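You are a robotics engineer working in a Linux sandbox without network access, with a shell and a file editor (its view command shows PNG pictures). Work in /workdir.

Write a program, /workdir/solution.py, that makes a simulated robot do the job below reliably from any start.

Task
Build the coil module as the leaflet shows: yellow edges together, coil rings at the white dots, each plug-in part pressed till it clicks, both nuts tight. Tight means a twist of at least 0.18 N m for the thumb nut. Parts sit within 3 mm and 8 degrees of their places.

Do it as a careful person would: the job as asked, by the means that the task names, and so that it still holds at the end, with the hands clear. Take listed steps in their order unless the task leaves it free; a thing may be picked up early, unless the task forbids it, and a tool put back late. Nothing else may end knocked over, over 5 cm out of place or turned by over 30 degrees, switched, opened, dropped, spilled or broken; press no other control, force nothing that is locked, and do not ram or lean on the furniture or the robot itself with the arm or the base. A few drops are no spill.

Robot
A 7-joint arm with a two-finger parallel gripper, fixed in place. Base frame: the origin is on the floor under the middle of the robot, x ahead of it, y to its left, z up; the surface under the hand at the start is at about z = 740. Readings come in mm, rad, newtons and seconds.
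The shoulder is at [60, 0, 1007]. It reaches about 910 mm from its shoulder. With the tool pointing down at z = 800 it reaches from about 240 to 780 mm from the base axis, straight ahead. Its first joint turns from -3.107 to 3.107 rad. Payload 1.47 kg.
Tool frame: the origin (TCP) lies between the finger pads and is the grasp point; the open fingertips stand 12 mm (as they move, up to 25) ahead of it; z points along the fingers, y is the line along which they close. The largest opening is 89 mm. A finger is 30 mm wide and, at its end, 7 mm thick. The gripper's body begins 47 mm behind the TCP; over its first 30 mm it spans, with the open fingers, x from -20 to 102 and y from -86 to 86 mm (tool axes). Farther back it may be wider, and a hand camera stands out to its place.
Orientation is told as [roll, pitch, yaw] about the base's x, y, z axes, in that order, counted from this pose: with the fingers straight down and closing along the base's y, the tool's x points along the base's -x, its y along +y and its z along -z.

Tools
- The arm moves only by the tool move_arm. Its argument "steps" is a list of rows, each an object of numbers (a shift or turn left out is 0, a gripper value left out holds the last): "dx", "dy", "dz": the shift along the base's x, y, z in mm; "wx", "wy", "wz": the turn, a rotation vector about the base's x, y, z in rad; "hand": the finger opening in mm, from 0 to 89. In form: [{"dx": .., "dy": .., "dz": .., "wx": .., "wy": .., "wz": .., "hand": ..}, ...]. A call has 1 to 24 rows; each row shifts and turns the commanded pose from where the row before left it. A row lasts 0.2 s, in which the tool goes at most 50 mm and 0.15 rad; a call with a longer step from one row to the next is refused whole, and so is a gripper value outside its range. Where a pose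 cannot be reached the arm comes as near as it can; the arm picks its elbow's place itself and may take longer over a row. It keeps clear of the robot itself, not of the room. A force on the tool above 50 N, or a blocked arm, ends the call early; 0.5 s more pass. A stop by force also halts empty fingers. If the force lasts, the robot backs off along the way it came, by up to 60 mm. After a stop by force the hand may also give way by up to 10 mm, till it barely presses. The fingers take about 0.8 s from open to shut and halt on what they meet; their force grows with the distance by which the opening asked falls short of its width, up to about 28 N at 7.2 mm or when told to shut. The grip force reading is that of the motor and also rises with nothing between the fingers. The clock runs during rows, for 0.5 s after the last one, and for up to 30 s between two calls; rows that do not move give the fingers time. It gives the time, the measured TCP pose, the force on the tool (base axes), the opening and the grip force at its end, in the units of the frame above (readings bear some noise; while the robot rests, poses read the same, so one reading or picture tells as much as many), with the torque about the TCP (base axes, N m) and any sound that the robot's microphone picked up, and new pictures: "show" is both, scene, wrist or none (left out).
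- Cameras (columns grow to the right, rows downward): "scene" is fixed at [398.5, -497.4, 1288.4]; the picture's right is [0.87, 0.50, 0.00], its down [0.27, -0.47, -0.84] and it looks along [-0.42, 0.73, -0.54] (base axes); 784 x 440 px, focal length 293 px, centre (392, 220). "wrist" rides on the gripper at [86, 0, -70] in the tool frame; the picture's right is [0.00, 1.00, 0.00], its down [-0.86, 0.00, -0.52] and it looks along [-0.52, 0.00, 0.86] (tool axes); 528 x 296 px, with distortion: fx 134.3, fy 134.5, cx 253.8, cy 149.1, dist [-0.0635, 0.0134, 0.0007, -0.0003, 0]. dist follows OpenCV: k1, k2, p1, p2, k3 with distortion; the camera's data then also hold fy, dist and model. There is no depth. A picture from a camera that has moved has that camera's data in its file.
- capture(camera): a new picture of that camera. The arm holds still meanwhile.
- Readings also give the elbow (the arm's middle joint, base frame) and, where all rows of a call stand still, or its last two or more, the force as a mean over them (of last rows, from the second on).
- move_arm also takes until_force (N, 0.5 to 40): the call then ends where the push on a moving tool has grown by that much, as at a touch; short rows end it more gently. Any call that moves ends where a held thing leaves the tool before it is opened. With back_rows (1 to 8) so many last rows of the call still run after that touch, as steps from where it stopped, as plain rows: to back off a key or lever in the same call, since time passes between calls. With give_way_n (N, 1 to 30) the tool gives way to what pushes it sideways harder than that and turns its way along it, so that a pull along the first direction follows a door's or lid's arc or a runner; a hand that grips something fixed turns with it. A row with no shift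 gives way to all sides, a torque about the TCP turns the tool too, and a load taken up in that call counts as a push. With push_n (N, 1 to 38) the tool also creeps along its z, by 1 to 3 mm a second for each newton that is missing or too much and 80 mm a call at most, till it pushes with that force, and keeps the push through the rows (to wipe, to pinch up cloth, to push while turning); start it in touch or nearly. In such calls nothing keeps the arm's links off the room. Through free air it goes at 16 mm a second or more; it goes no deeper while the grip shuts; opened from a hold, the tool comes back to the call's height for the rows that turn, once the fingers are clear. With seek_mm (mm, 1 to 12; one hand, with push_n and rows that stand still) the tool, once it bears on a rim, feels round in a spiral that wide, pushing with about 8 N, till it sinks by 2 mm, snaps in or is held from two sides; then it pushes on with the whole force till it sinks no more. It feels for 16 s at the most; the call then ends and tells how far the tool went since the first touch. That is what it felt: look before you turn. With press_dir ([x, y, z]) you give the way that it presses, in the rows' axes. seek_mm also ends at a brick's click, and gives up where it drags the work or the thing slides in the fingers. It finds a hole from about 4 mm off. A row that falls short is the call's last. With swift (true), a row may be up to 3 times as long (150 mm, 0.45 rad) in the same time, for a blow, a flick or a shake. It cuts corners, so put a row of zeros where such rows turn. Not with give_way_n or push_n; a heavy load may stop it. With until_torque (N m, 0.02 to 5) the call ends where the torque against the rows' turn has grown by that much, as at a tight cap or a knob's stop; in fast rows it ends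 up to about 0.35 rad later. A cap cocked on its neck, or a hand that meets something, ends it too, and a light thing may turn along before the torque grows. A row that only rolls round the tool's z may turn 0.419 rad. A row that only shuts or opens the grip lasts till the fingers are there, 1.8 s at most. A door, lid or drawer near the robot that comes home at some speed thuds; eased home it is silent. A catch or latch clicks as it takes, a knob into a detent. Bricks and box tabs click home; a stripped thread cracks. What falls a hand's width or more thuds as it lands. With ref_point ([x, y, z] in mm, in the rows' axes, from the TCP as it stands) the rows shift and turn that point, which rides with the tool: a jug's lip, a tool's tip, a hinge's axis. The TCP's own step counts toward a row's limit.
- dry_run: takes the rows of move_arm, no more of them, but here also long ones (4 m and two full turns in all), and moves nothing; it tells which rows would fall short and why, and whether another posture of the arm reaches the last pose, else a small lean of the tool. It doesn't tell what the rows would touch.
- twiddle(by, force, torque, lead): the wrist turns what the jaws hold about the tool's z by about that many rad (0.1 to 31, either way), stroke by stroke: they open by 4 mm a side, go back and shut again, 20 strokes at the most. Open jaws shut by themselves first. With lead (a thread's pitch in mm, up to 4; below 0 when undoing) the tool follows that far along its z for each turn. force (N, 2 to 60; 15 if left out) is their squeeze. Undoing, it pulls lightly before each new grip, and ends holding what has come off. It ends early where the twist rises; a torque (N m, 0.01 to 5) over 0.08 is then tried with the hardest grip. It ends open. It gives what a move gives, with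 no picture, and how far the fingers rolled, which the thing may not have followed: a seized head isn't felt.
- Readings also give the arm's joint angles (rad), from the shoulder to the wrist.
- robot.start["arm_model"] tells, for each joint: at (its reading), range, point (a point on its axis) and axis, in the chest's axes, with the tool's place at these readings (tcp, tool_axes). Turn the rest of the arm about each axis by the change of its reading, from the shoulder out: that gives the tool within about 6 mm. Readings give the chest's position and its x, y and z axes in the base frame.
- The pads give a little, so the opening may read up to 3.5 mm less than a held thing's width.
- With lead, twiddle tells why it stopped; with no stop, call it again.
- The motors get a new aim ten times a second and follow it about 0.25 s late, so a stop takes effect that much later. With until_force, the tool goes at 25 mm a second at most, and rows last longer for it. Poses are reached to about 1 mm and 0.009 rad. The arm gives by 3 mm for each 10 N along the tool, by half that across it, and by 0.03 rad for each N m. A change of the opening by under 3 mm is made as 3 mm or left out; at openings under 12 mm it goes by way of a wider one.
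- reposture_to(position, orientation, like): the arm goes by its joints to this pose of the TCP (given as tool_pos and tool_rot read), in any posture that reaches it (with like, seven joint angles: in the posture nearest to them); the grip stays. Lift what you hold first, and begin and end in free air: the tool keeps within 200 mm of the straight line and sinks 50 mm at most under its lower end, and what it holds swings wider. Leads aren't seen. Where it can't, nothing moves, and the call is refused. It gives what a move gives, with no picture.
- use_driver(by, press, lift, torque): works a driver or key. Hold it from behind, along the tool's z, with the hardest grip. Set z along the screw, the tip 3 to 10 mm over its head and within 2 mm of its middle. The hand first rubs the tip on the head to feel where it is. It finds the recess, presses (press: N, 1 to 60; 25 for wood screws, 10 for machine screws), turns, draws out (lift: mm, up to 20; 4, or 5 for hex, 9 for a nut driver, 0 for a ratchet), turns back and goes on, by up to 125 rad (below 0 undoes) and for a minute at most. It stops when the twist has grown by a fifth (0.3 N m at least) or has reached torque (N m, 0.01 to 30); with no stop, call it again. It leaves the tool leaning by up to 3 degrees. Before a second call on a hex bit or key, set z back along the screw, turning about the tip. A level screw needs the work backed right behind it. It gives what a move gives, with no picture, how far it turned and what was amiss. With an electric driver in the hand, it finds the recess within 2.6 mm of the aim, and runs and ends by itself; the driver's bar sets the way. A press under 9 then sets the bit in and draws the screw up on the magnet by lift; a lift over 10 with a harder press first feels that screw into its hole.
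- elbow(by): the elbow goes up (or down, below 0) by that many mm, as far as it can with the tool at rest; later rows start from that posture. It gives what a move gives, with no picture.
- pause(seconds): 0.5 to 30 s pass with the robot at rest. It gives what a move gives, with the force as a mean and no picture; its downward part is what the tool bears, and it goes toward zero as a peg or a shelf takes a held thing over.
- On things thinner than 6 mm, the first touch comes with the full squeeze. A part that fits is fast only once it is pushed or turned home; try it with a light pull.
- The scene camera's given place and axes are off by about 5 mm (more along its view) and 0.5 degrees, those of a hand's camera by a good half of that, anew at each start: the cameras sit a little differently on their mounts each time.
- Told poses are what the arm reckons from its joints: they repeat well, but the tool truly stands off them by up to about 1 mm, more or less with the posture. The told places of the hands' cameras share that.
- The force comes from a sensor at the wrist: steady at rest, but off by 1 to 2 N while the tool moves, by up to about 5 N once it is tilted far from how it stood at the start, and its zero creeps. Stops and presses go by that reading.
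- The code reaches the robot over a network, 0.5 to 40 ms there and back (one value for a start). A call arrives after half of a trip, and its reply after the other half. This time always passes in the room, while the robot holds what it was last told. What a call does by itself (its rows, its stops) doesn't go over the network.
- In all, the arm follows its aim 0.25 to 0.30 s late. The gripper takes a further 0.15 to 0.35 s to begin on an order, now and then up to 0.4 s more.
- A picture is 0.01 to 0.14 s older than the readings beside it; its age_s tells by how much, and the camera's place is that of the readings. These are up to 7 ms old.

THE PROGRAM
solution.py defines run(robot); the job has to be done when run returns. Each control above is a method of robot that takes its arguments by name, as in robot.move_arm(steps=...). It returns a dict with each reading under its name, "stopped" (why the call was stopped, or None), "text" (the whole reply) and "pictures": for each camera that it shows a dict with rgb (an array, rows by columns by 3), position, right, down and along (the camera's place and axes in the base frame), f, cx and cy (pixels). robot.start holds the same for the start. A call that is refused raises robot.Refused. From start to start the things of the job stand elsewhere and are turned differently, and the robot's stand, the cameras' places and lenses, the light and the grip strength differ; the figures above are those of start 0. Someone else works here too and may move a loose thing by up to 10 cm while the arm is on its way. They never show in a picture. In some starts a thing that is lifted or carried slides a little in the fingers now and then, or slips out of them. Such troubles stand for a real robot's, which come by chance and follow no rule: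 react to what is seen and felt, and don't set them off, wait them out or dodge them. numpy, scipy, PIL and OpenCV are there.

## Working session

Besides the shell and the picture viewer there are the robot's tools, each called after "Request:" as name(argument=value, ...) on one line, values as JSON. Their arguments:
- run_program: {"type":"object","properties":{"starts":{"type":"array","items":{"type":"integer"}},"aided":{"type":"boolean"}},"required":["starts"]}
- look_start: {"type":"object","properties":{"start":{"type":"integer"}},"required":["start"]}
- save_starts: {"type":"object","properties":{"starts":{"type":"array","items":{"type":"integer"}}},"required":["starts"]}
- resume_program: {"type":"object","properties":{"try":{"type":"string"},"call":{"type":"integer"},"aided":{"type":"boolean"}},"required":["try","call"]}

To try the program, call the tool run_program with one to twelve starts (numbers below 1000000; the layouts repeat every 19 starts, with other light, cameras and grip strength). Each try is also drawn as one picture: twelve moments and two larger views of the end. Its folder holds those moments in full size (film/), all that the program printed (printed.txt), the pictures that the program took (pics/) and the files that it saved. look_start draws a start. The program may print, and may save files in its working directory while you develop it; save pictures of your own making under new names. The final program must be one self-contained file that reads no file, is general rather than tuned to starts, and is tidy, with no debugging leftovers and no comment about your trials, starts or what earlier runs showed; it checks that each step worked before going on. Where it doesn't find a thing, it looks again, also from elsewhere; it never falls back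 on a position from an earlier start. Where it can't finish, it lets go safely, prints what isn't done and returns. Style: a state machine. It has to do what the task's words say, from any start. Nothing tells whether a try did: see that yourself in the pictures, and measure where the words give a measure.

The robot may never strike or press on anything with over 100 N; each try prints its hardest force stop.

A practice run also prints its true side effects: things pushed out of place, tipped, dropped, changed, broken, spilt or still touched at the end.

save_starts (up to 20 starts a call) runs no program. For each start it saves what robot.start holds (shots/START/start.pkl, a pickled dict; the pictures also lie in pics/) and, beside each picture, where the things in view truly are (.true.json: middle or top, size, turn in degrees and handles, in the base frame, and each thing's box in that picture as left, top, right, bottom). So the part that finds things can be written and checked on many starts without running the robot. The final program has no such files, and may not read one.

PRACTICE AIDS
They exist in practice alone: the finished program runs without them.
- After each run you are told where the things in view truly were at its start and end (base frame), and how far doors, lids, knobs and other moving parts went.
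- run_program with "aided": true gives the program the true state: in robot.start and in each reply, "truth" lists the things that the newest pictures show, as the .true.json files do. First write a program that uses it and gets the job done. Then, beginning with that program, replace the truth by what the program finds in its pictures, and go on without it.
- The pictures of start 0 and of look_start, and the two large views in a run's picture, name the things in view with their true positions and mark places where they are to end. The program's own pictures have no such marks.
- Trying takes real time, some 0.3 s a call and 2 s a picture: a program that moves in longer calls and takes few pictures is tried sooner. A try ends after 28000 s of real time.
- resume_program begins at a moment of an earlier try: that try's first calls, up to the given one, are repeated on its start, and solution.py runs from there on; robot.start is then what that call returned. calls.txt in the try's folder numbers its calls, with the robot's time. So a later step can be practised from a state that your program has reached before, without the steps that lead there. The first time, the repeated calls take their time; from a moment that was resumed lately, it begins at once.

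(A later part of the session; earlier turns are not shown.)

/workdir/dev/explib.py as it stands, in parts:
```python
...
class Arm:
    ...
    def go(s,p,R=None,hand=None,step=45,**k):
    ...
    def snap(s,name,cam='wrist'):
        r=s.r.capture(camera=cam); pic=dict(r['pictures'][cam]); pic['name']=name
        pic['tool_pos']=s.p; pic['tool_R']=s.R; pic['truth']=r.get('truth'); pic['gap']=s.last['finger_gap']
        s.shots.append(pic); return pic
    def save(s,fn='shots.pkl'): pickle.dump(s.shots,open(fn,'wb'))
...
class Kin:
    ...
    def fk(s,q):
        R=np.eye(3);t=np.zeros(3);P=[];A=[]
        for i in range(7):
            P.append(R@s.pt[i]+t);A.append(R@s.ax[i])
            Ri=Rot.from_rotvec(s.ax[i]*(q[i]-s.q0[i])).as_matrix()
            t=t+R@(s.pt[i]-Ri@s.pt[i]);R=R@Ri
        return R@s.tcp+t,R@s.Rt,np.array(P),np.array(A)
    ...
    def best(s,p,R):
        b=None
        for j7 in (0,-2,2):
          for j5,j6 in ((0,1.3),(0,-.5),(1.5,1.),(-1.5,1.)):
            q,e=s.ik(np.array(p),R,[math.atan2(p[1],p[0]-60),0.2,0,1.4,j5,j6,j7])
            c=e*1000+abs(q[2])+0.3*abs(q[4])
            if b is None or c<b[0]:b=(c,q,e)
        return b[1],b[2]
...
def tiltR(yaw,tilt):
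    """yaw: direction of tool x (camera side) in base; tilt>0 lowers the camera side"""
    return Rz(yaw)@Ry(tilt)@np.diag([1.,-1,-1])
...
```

View /workdir/v/a2.png

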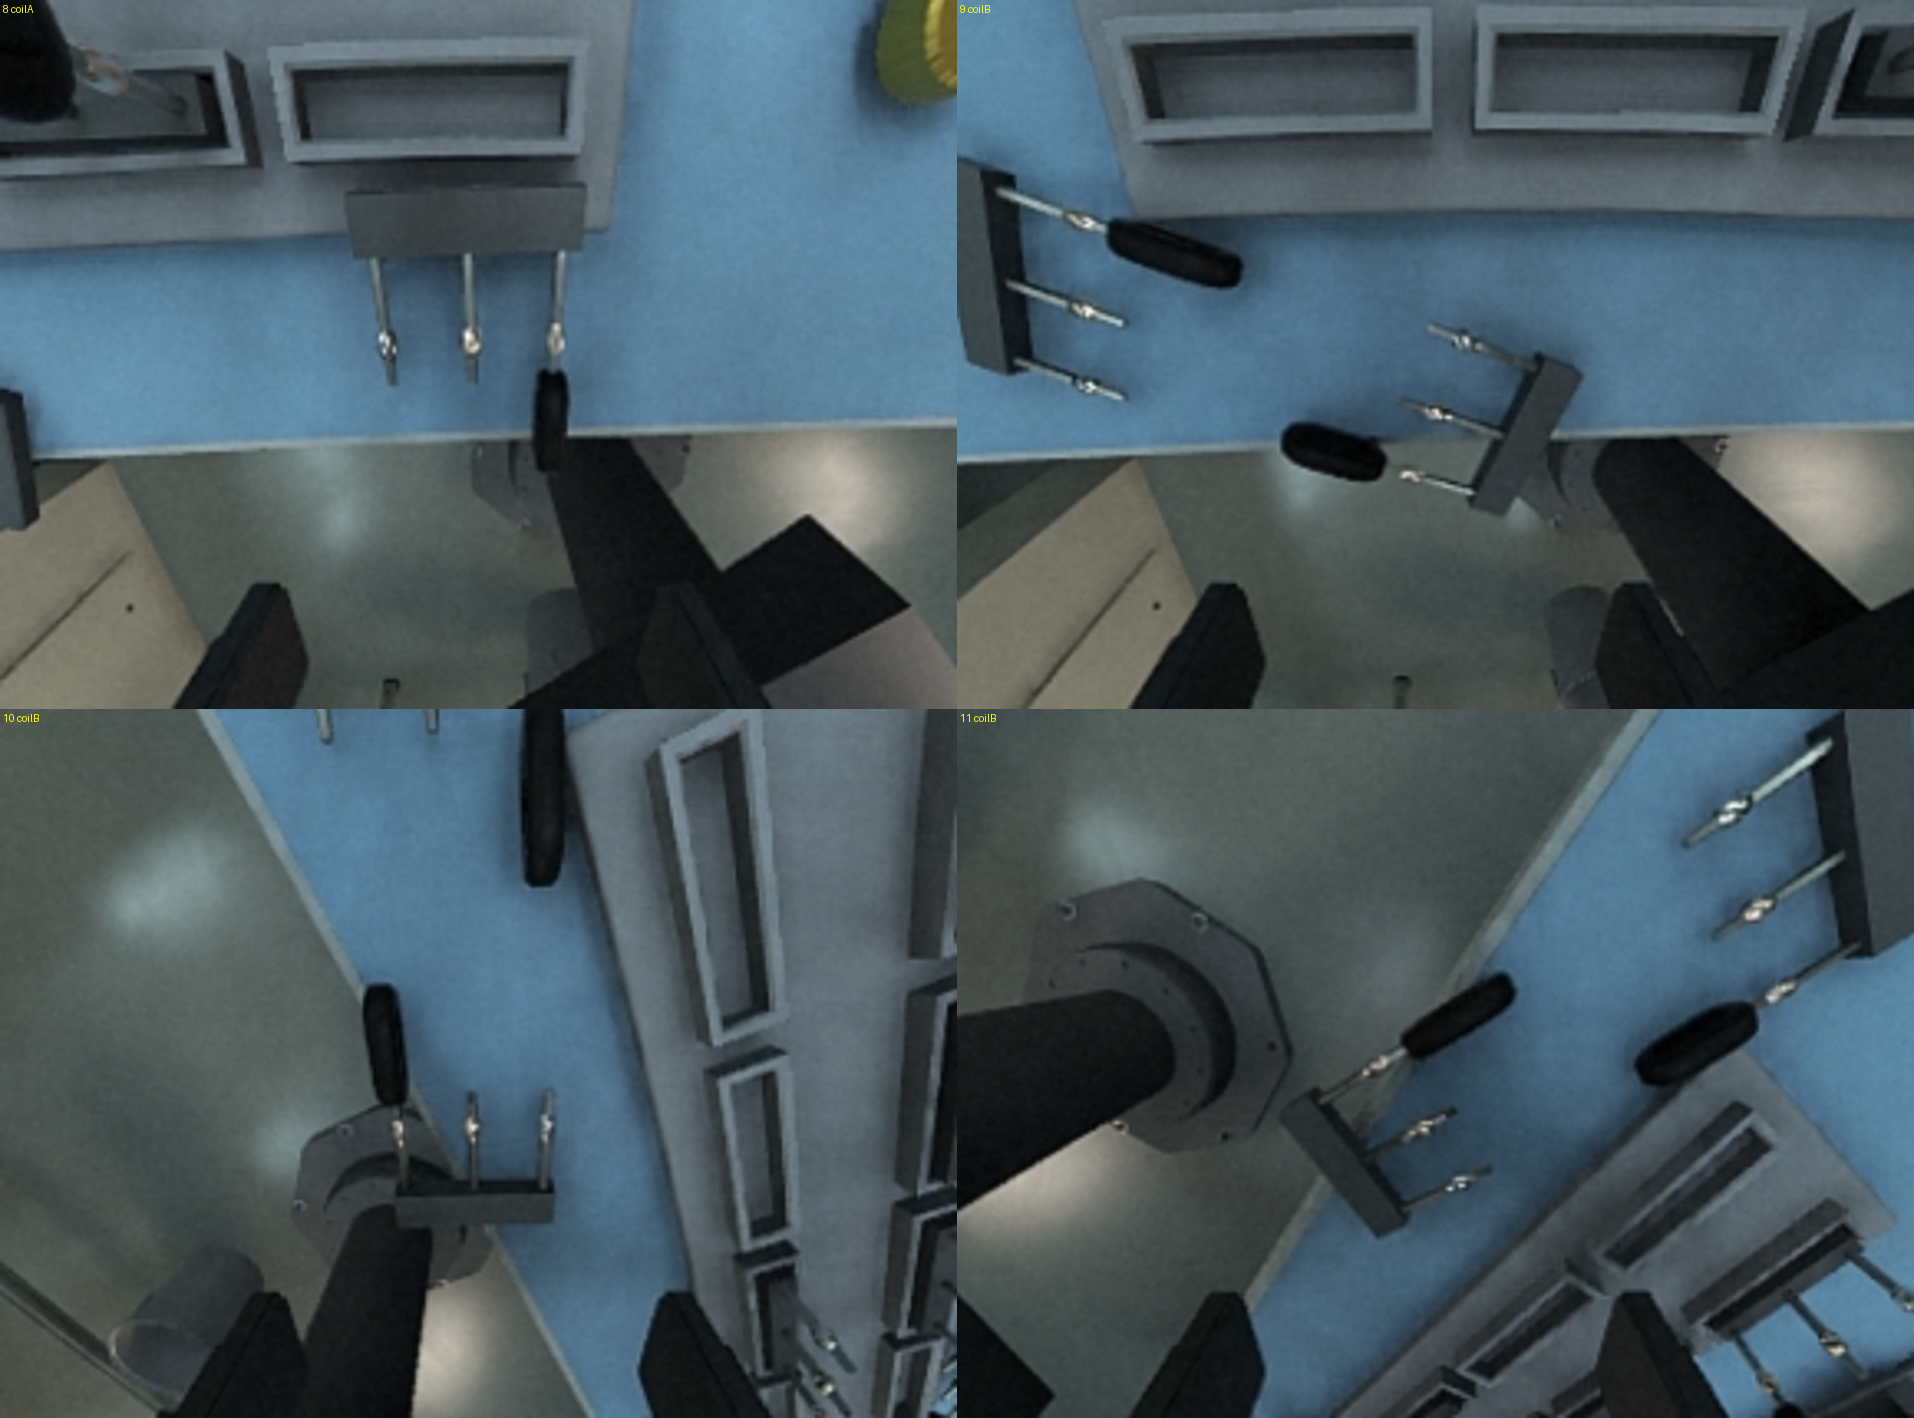

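View /workdir/v/a3.png

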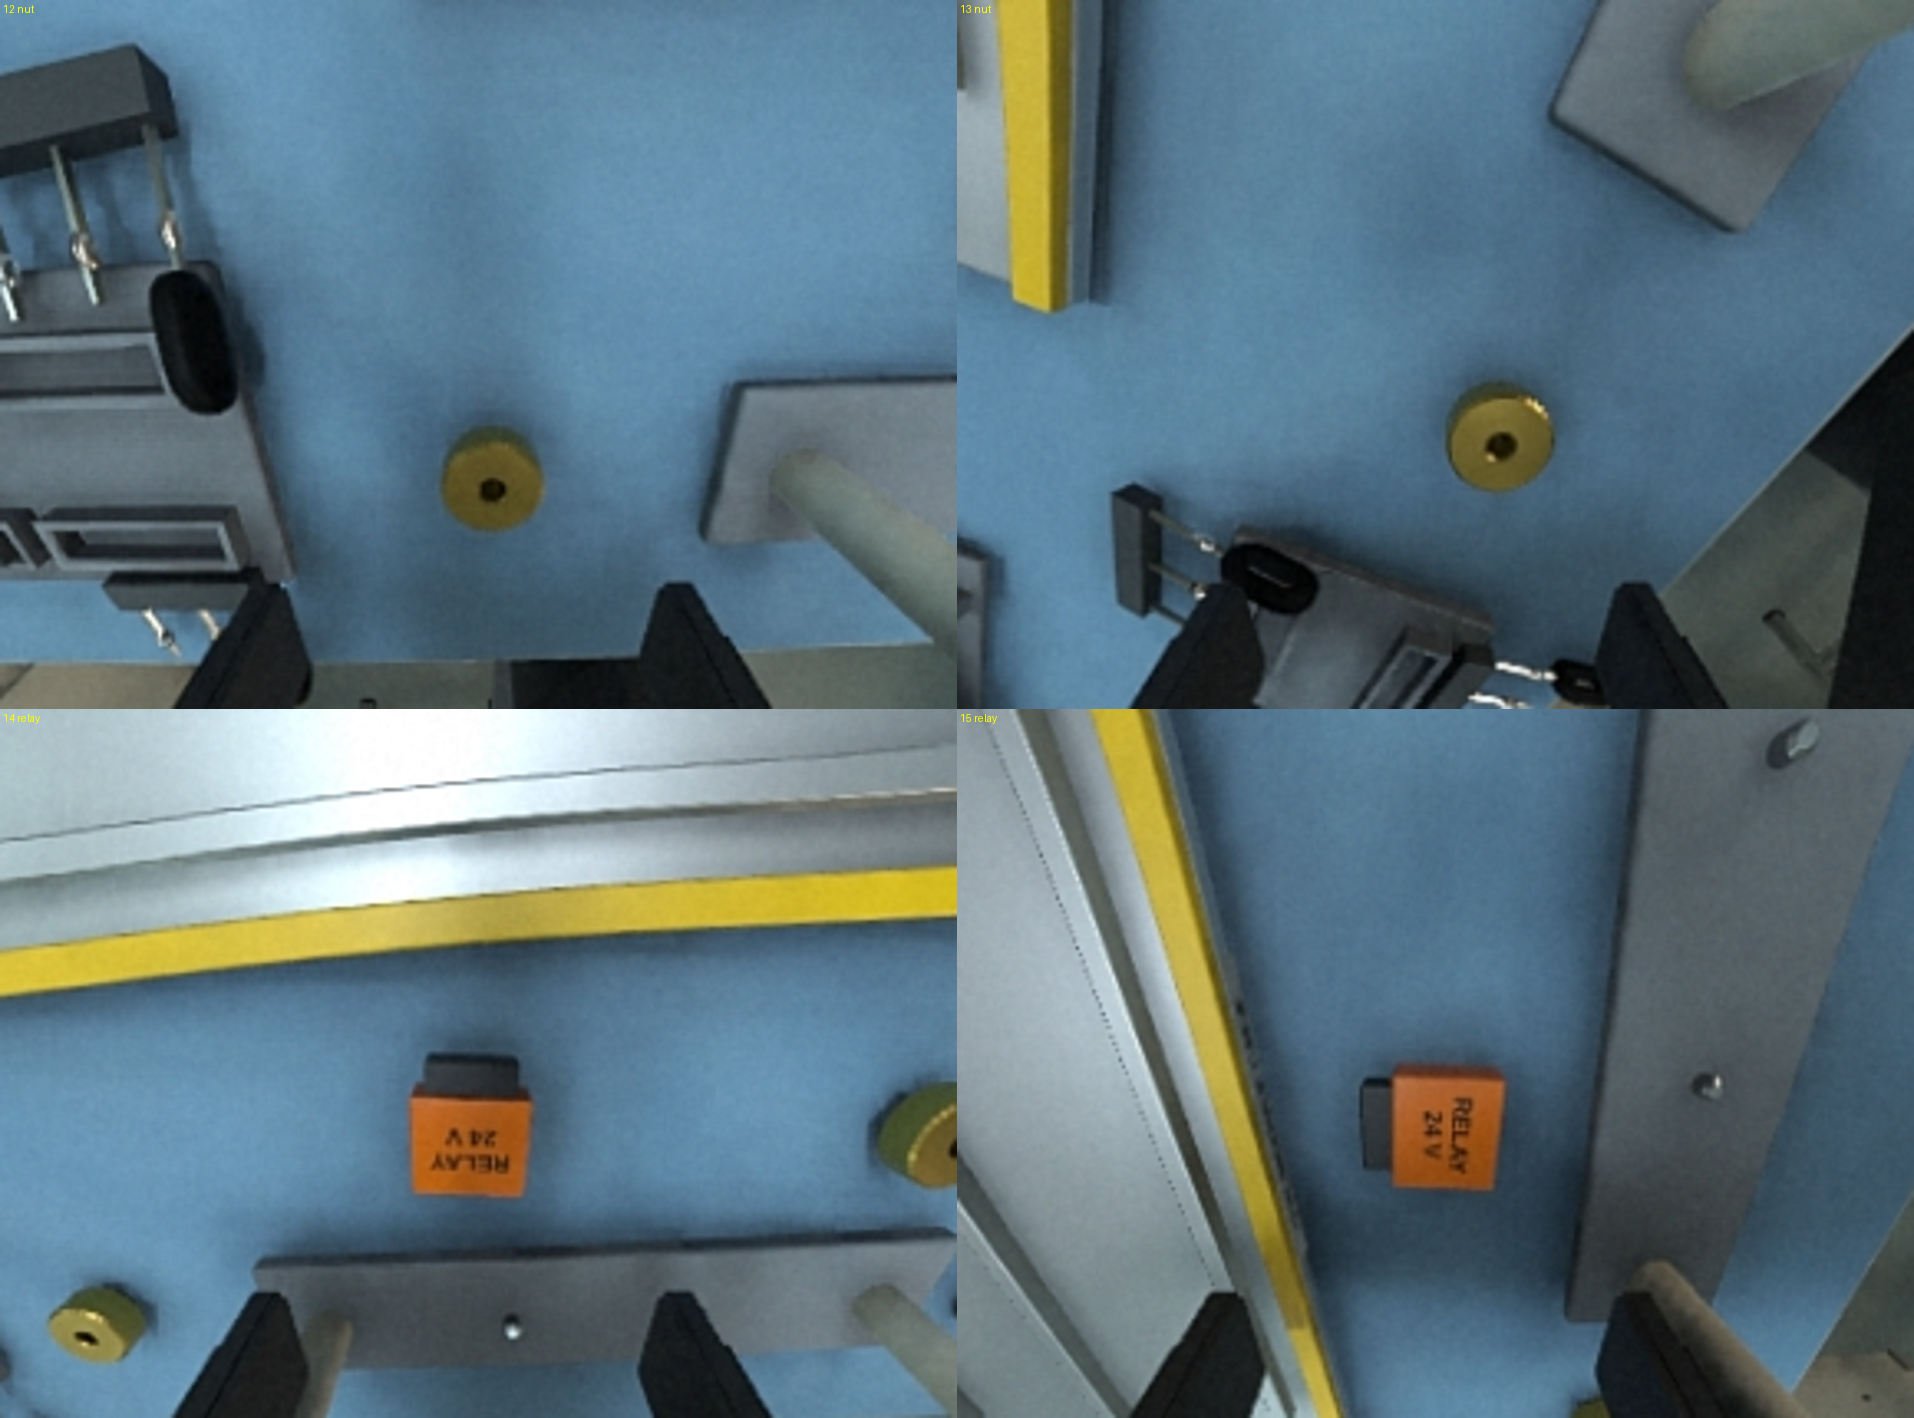

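View /workdir/v/a4.png

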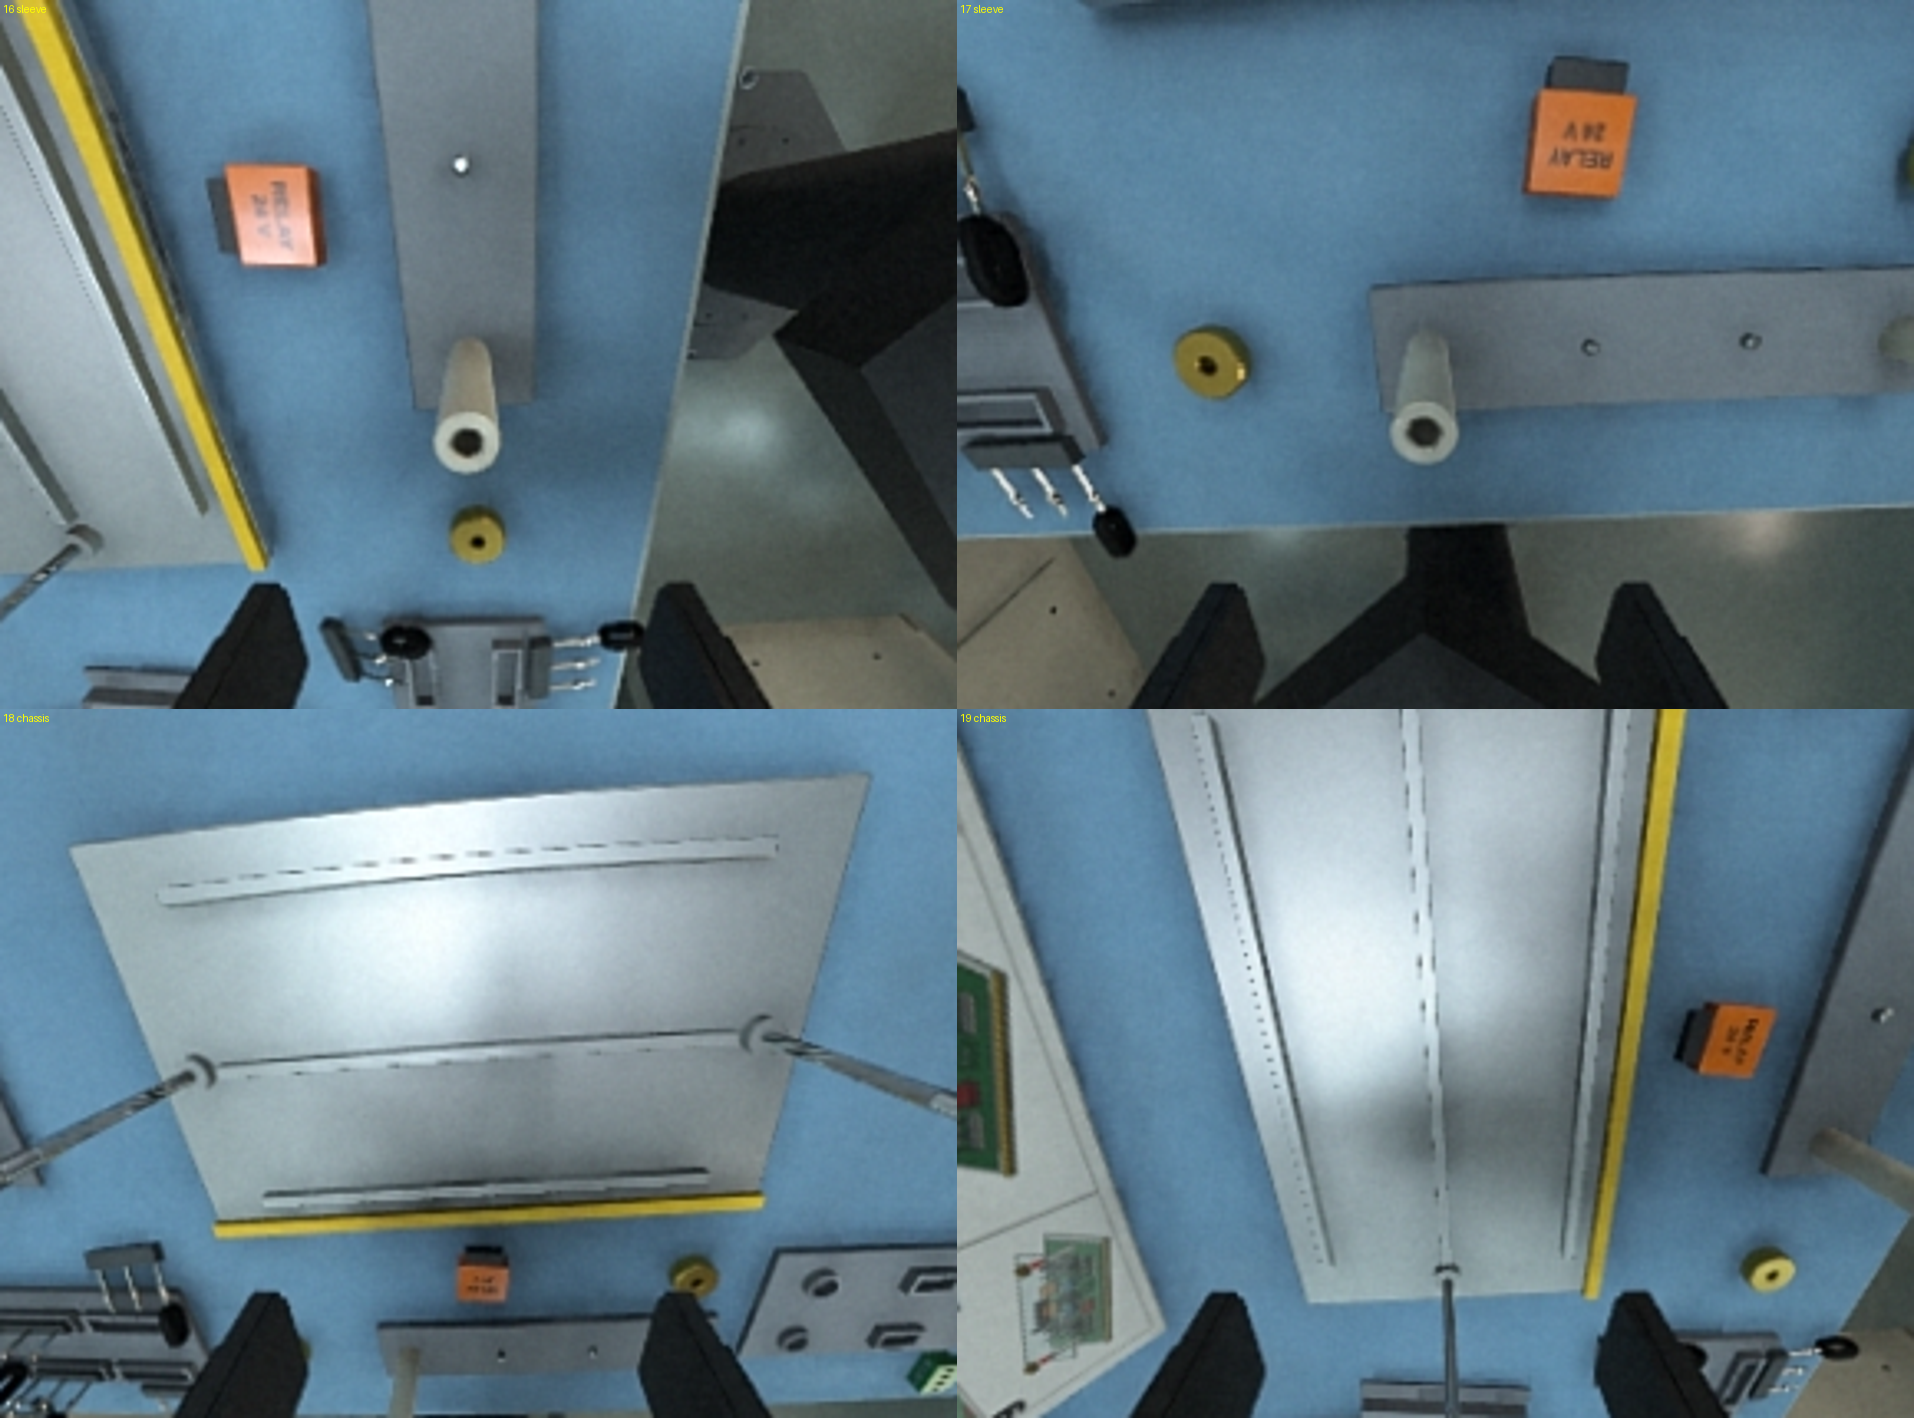

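View /workdir/v/a5.png

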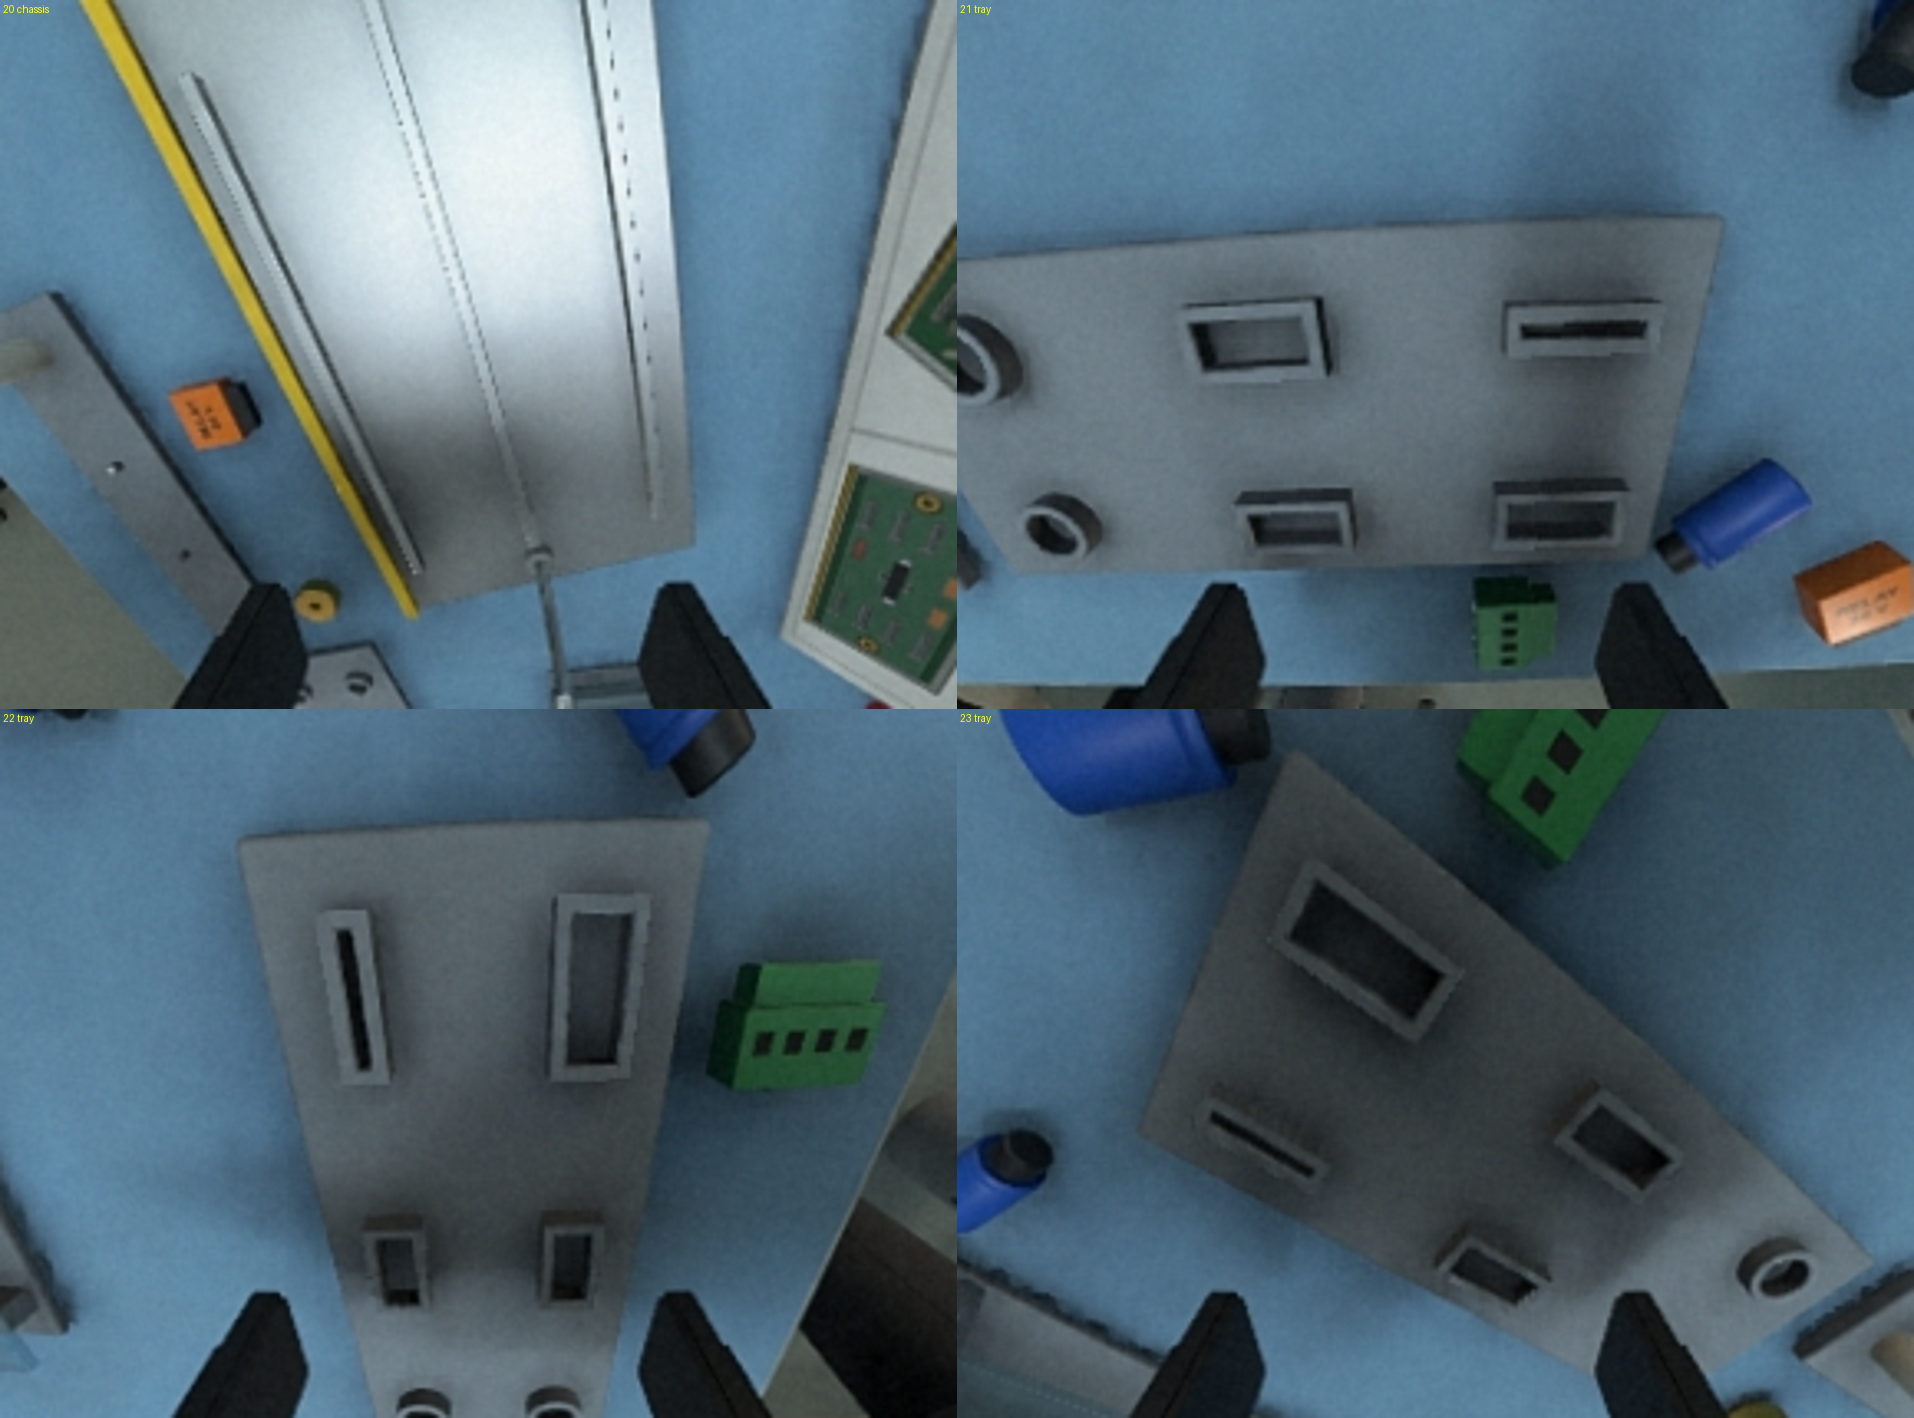

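View /workdir/v/a6.png

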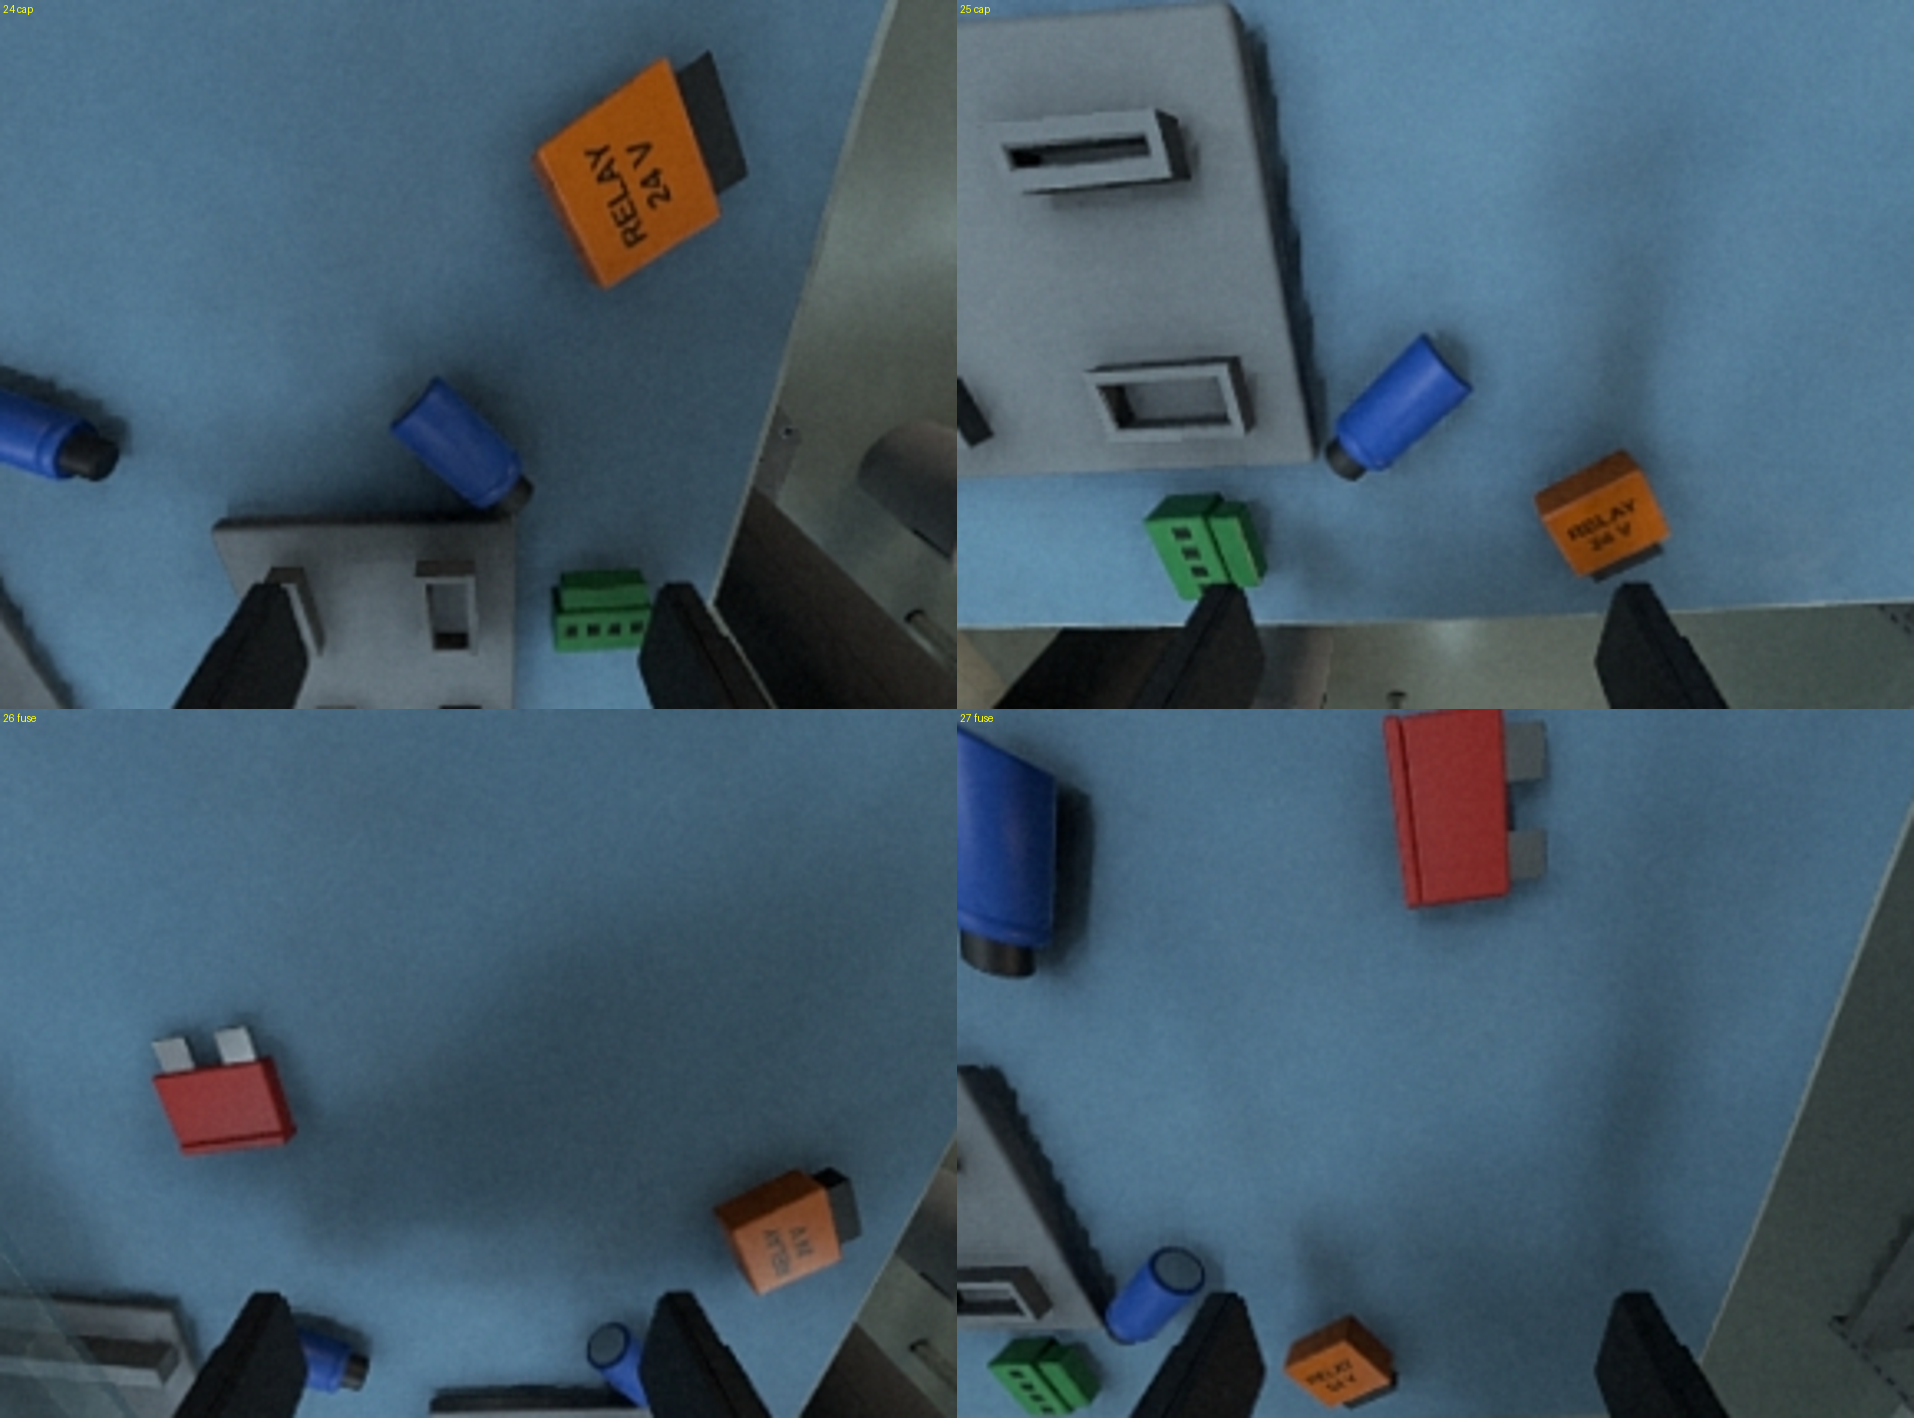

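View /workdir/v/a7.png

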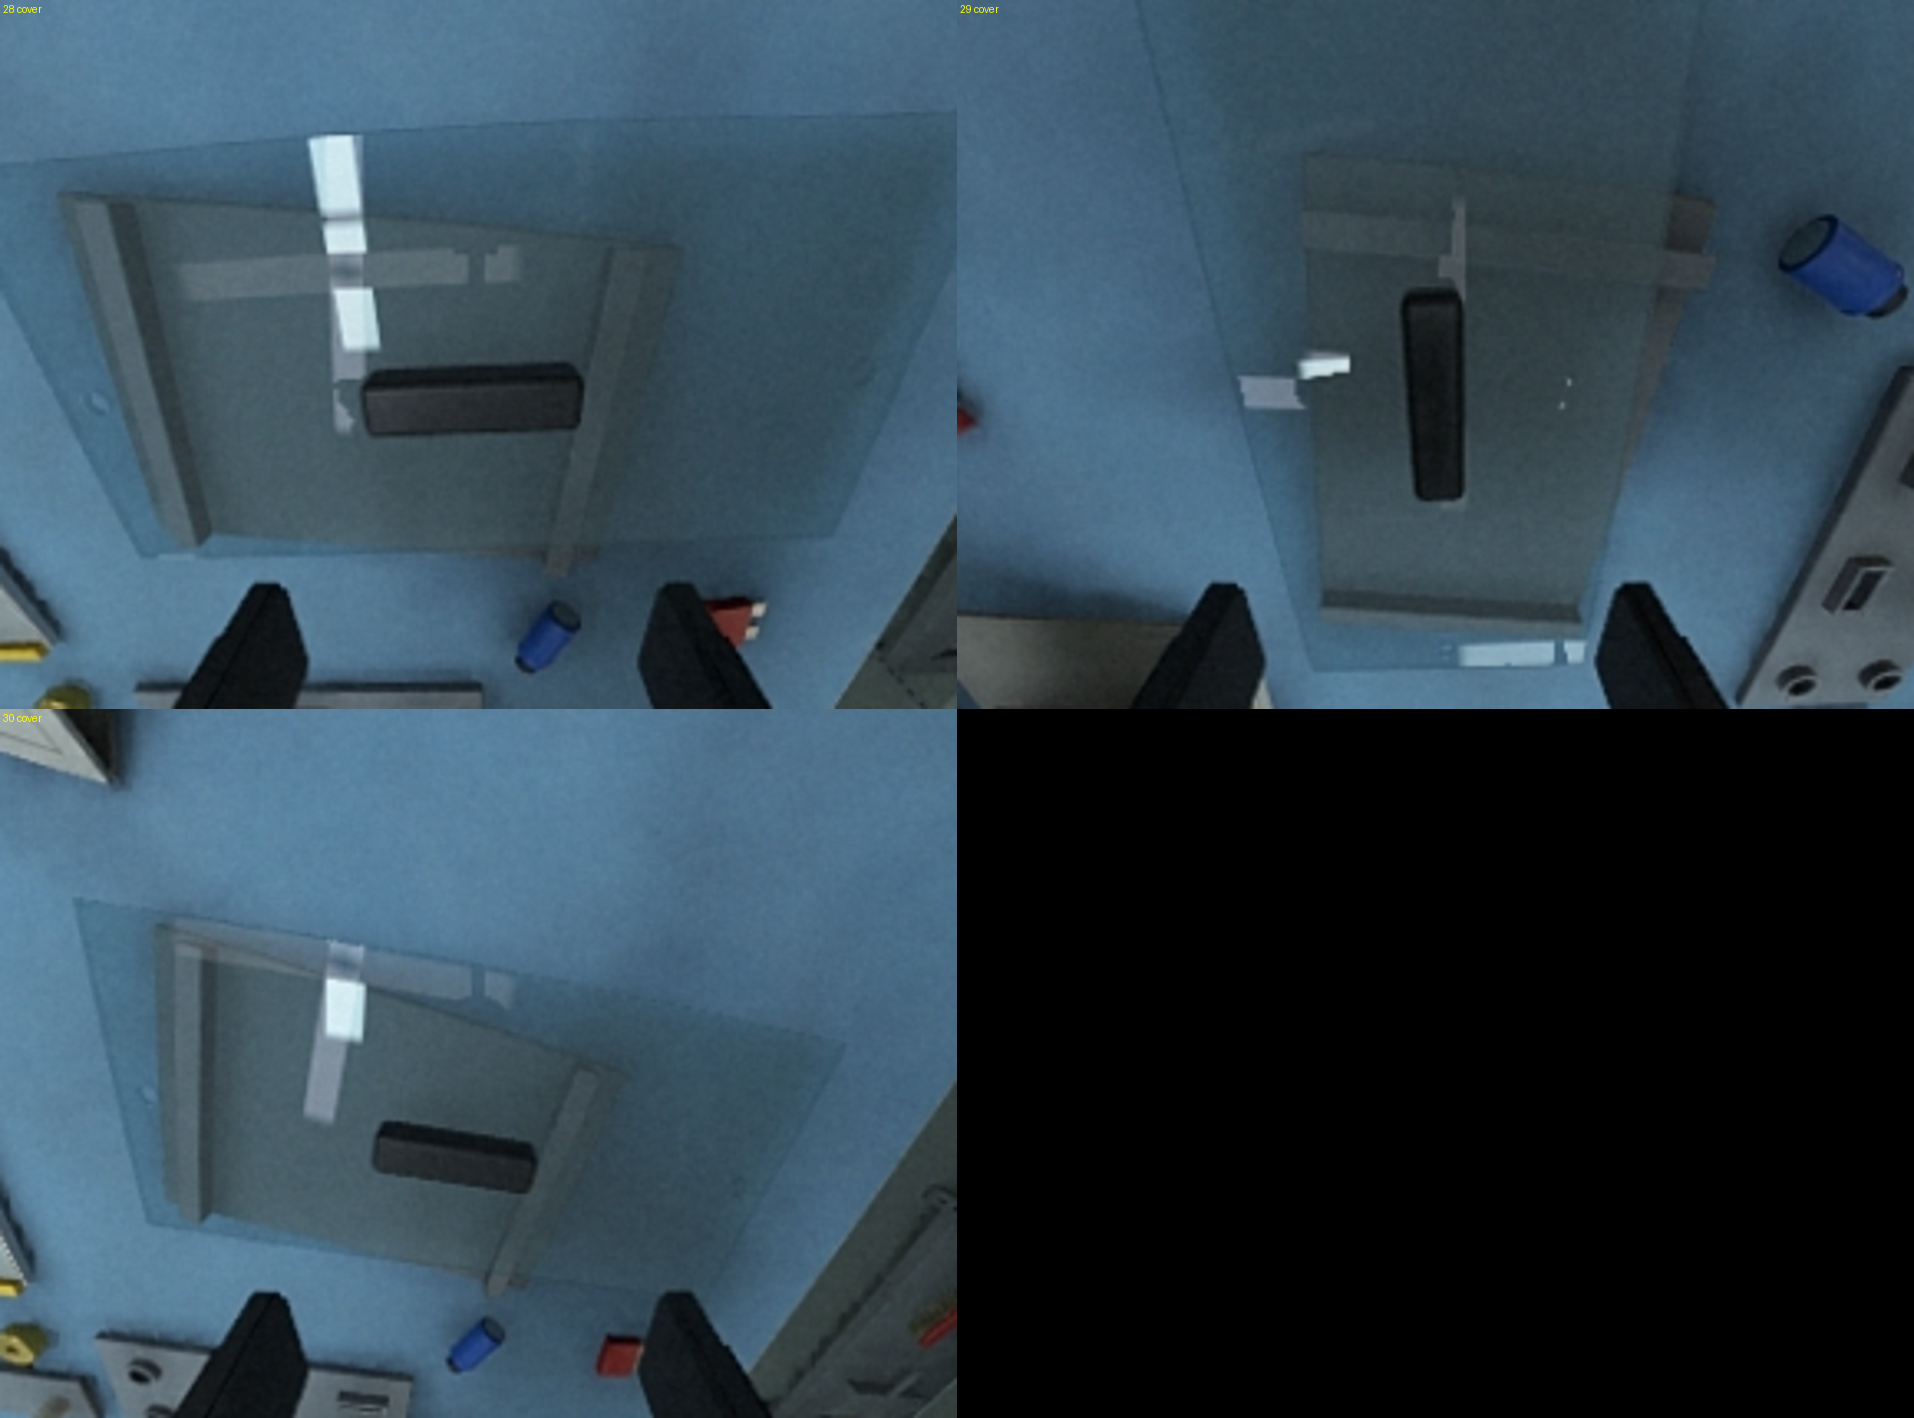

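```bash
cd /workdir; stat -c '%y %n' solution.py runs/005_start0/* runs/005_start0/pics/00[0-9]_wrist.png | cut -c12-20,36-; python3 -c "
import cv2,scipy,numpy;print(cv2.__version__,scipy.__version__,numpy.__version__)"; python3 -c "import matplotlib" ; python3 -c "import numba"; which gcc g++
python3 - <<'E'
import pickle,numpy as np,sys
sys.path.insert(0,'dev')
from explib import *
s=pickle.load(open('runs/005_start0/shots.pkl','rb'))
for x in s[::4]:
    R=x['tool_R'];print((R.T@(x['position']-x['tool_pos'])).round(2),(R.T@x['along']).round(4),(R.T@x['right']).round(4),x['age_s'])
K=Kin(pickle.load(open('shots/0/start.pkl','rb')))
p,R,P,A=K.fk(np.zeros(7));print(p.round(1),R.round(3),P.round(1),A.round(3),sep='\n')
E
```

```text
09:46:27. solution.py
00:00:00. runs/005_start0/calls.txt
09:49:38. runs/005_start0/film
00:00:00. runs/005_start0/film.png
09:49:26. runs/005_start0/pics
09:49:25. runs/005_start0/printed.txt
09:49:26. runs/005_start0/shots.pkl
09:46:53. runs/005_start0/solution.py
00:00:00. runs/005_start0/pics/000_wrist.png
00:00:00. runs/005_start0/pics/006_wrist.png
4.12.0 1.16.1 2.3.5
[ 8.588e+01 -2.000e-02 -6.943e+01] [-0.5164 -0.0015  0.8564] [-2.7e-03  1.0e+00  2.0e-04] 0.045
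[ 86.1   -0.13 -69.43] [-0.5164 -0.0011  0.8563] [-4.0000e-04  1.0001e+00  1.1000e-03] 0.037
[ 8.66e+01 -8.00e-02 -6.93e+01] [-5.174e-01 -1.000e-04  8.557e-01] [-7.0000e-04  1.0001e+00 -3.0000e-04] 0.037
[ 86.1   -0.09 -69.53] [-0.5163 -0.0015  0.8565] [-1.3000e-03  1.0001e+00  1.0000e-03] 0.043
[ 86.23  -0.22 -69.2 ] [-5.167e-01 -5.000e-04  8.561e-01] [-1.5000e-03  1.0001e+00 -4.0000e-04] 0.019
[ 86.17   0.47 -69.7 ] [-0.5165 -0.0019  0.8562] [-2.3e-03  1.0e+00  9.0e-04] 0.033
[ 86.23  -0.24 -69.73] [-0.517  -0.0014  0.856 ] [-9.e-04  1.e+00  1.e-03] 0.039
[ 86.46   0.   -69.33] [-5.175e-01 -2.000e-04  8.557e-01] [-0.0025  1.     -0.0013] 0.046
[-4.0900e+01  1.0000e-01  1.8891e+03]
[[-1. -0.  0.]
 [ 0. -1.  0.]
 [ 0.  0.  1.]]
[[ 5.9900e+01  1.0000e-01  1.0069e+03]
 [ 5.9900e+01  1.0000e-01  1.0069e+03]
 [ 5.9900e+01  1.0000e-01  1.2999e+03]
 [ 1.1240e+02  1.0000e-01  1.2999e+03]
 [ 3.4900e+01  1.0000e-01  1.6424e+03]
 [ 3.4900e+01  1.0000e-01  1.6424e+03]
 [-4.1000e+01  1.0000e-01  1.7393e+03]]
[[ 0.  0.  1.]
 [ 0.  1.  0.]
 [ 0.  0.  1.]
 [-0.  1.  0.]
 [ 0. -0.  1.]
 [ 0.  1.  0.]
 [ 0.  0.  1.]]Traceback (most recent call last):
  File "<string>", line 1, in <module>
    import matplotlib
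ModuleNotFoundError: No module named 'matplotlib'
Traceback (most recent call last):
  File "<string>", line 1, in <module>
    import numba
ModuleNotFoundError: No module named 'numba'
which: no gcc in (/usr/local/sbin:/usr/local/bin:/usr/sbin:/usr/bin:/sbin:/bin)
which: no g++ in (/usr/local/sbin:/usr/local/bin:/usr/sbin:/usr/bin:/sbin:/bin)
```

```bash
cd /workdir && cat dev/explib.py > solution.py; cat >> solution.py <<'E'
def st(a,t=''):
    l=a.last;print(t,l['time'],l['tool_pos'],l['tool_rot'],l['contact_force'],l['finger_gap'],l['finger_force'],l['stopped'])
def run(robot):
    a=Arm(robot);K=Kin(robot.start)
    sc=robot.start['pictures']['scene']
    p=sc['position']+sc['along']*330;p[2]=1130
    R=tiltR(math.radians(30),0)
    q,e=K.best(p,R);print(q,e,p)
    a.go([400,200,1100],tiltR(math.radians(120),0))
    a.go([400,-100,1100],tiltR(math.radians(30),0))
    a.go(p,R);st(a,'arrive')
    for i in range(3): a.last=robot.pause(seconds=0.5);st(a)
    a.snap('side','scene')
    for h in (0,):
        a.last=robot.move_arm(steps=[dict(hand=h)]);st(a);a.snap('side','scene')
    a.go(p,tiltR(math.radians(-60),0));a.snap('front','scene');a.snap('closed')
    for h in (15,30,50,89):
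        a.last=robot.move_arm(steps=[dict(hand=h)]);st(a);a.snap('front','scene');a.snap('h')
    a.go([500,-100,1000],tiltR(0,0))
    t=np.array([690,-40,800.])
    a.go(t,tiltR(0,0));st(a,'arrive');a.last=robot.pause(seconds=0.5);st(a)
    for d in (0.3,0.3,0.3,-0.3,-0.3,-0.3,1,-1):
        a.last=robot.move_arm(steps=[dict(dx=d)]);st(a,'dx %g'%d)
    for d in (0.003,0.003,0.003,-0.003,-0.003,-0.003):
        a.last=robot.move_arm(steps=[dict(wz=d)]);st(a,'wz %g'%d)
    for h in (89,60,46,30,18,8,0):
        a.go([690,-40,775],tiltR(math.radians(-47),0),hand=h)
        a.last=robot.move_arm(steps=[{},{},{}])
        a.last=robot.move_arm(steps=[dict(dz=-2)]*16,until_force=3);st(a,'touch %d'%h)
        a.last=robot.pause(seconds=0.5);st(a)
    print(a.last['text'])
    for tl in (-0.5,-0.8,-1.0,0.3,0.45,0.55):
        a.go([660,-40,800],tiltR(math.radians(-47),tl) if tl>0 else tiltR(math.radians(-20),tl),hand=30)
        a.go([660,-40,775]);a.last=robot.move_arm(steps=[{},{},{}])
        a.last=robot.move_arm(steps=[dict(dz=-2)]*16,until_force=3);st(a,'tilt %g'%tl);print(a.last['moment'])
        a.last=robot.pause(seconds=0.5);st(a);print(a.last['moment'])
        a.go(a.p+[0,0,40])
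    print(a.last.keys())
    a.save()
E
```

```text
(no output)
```

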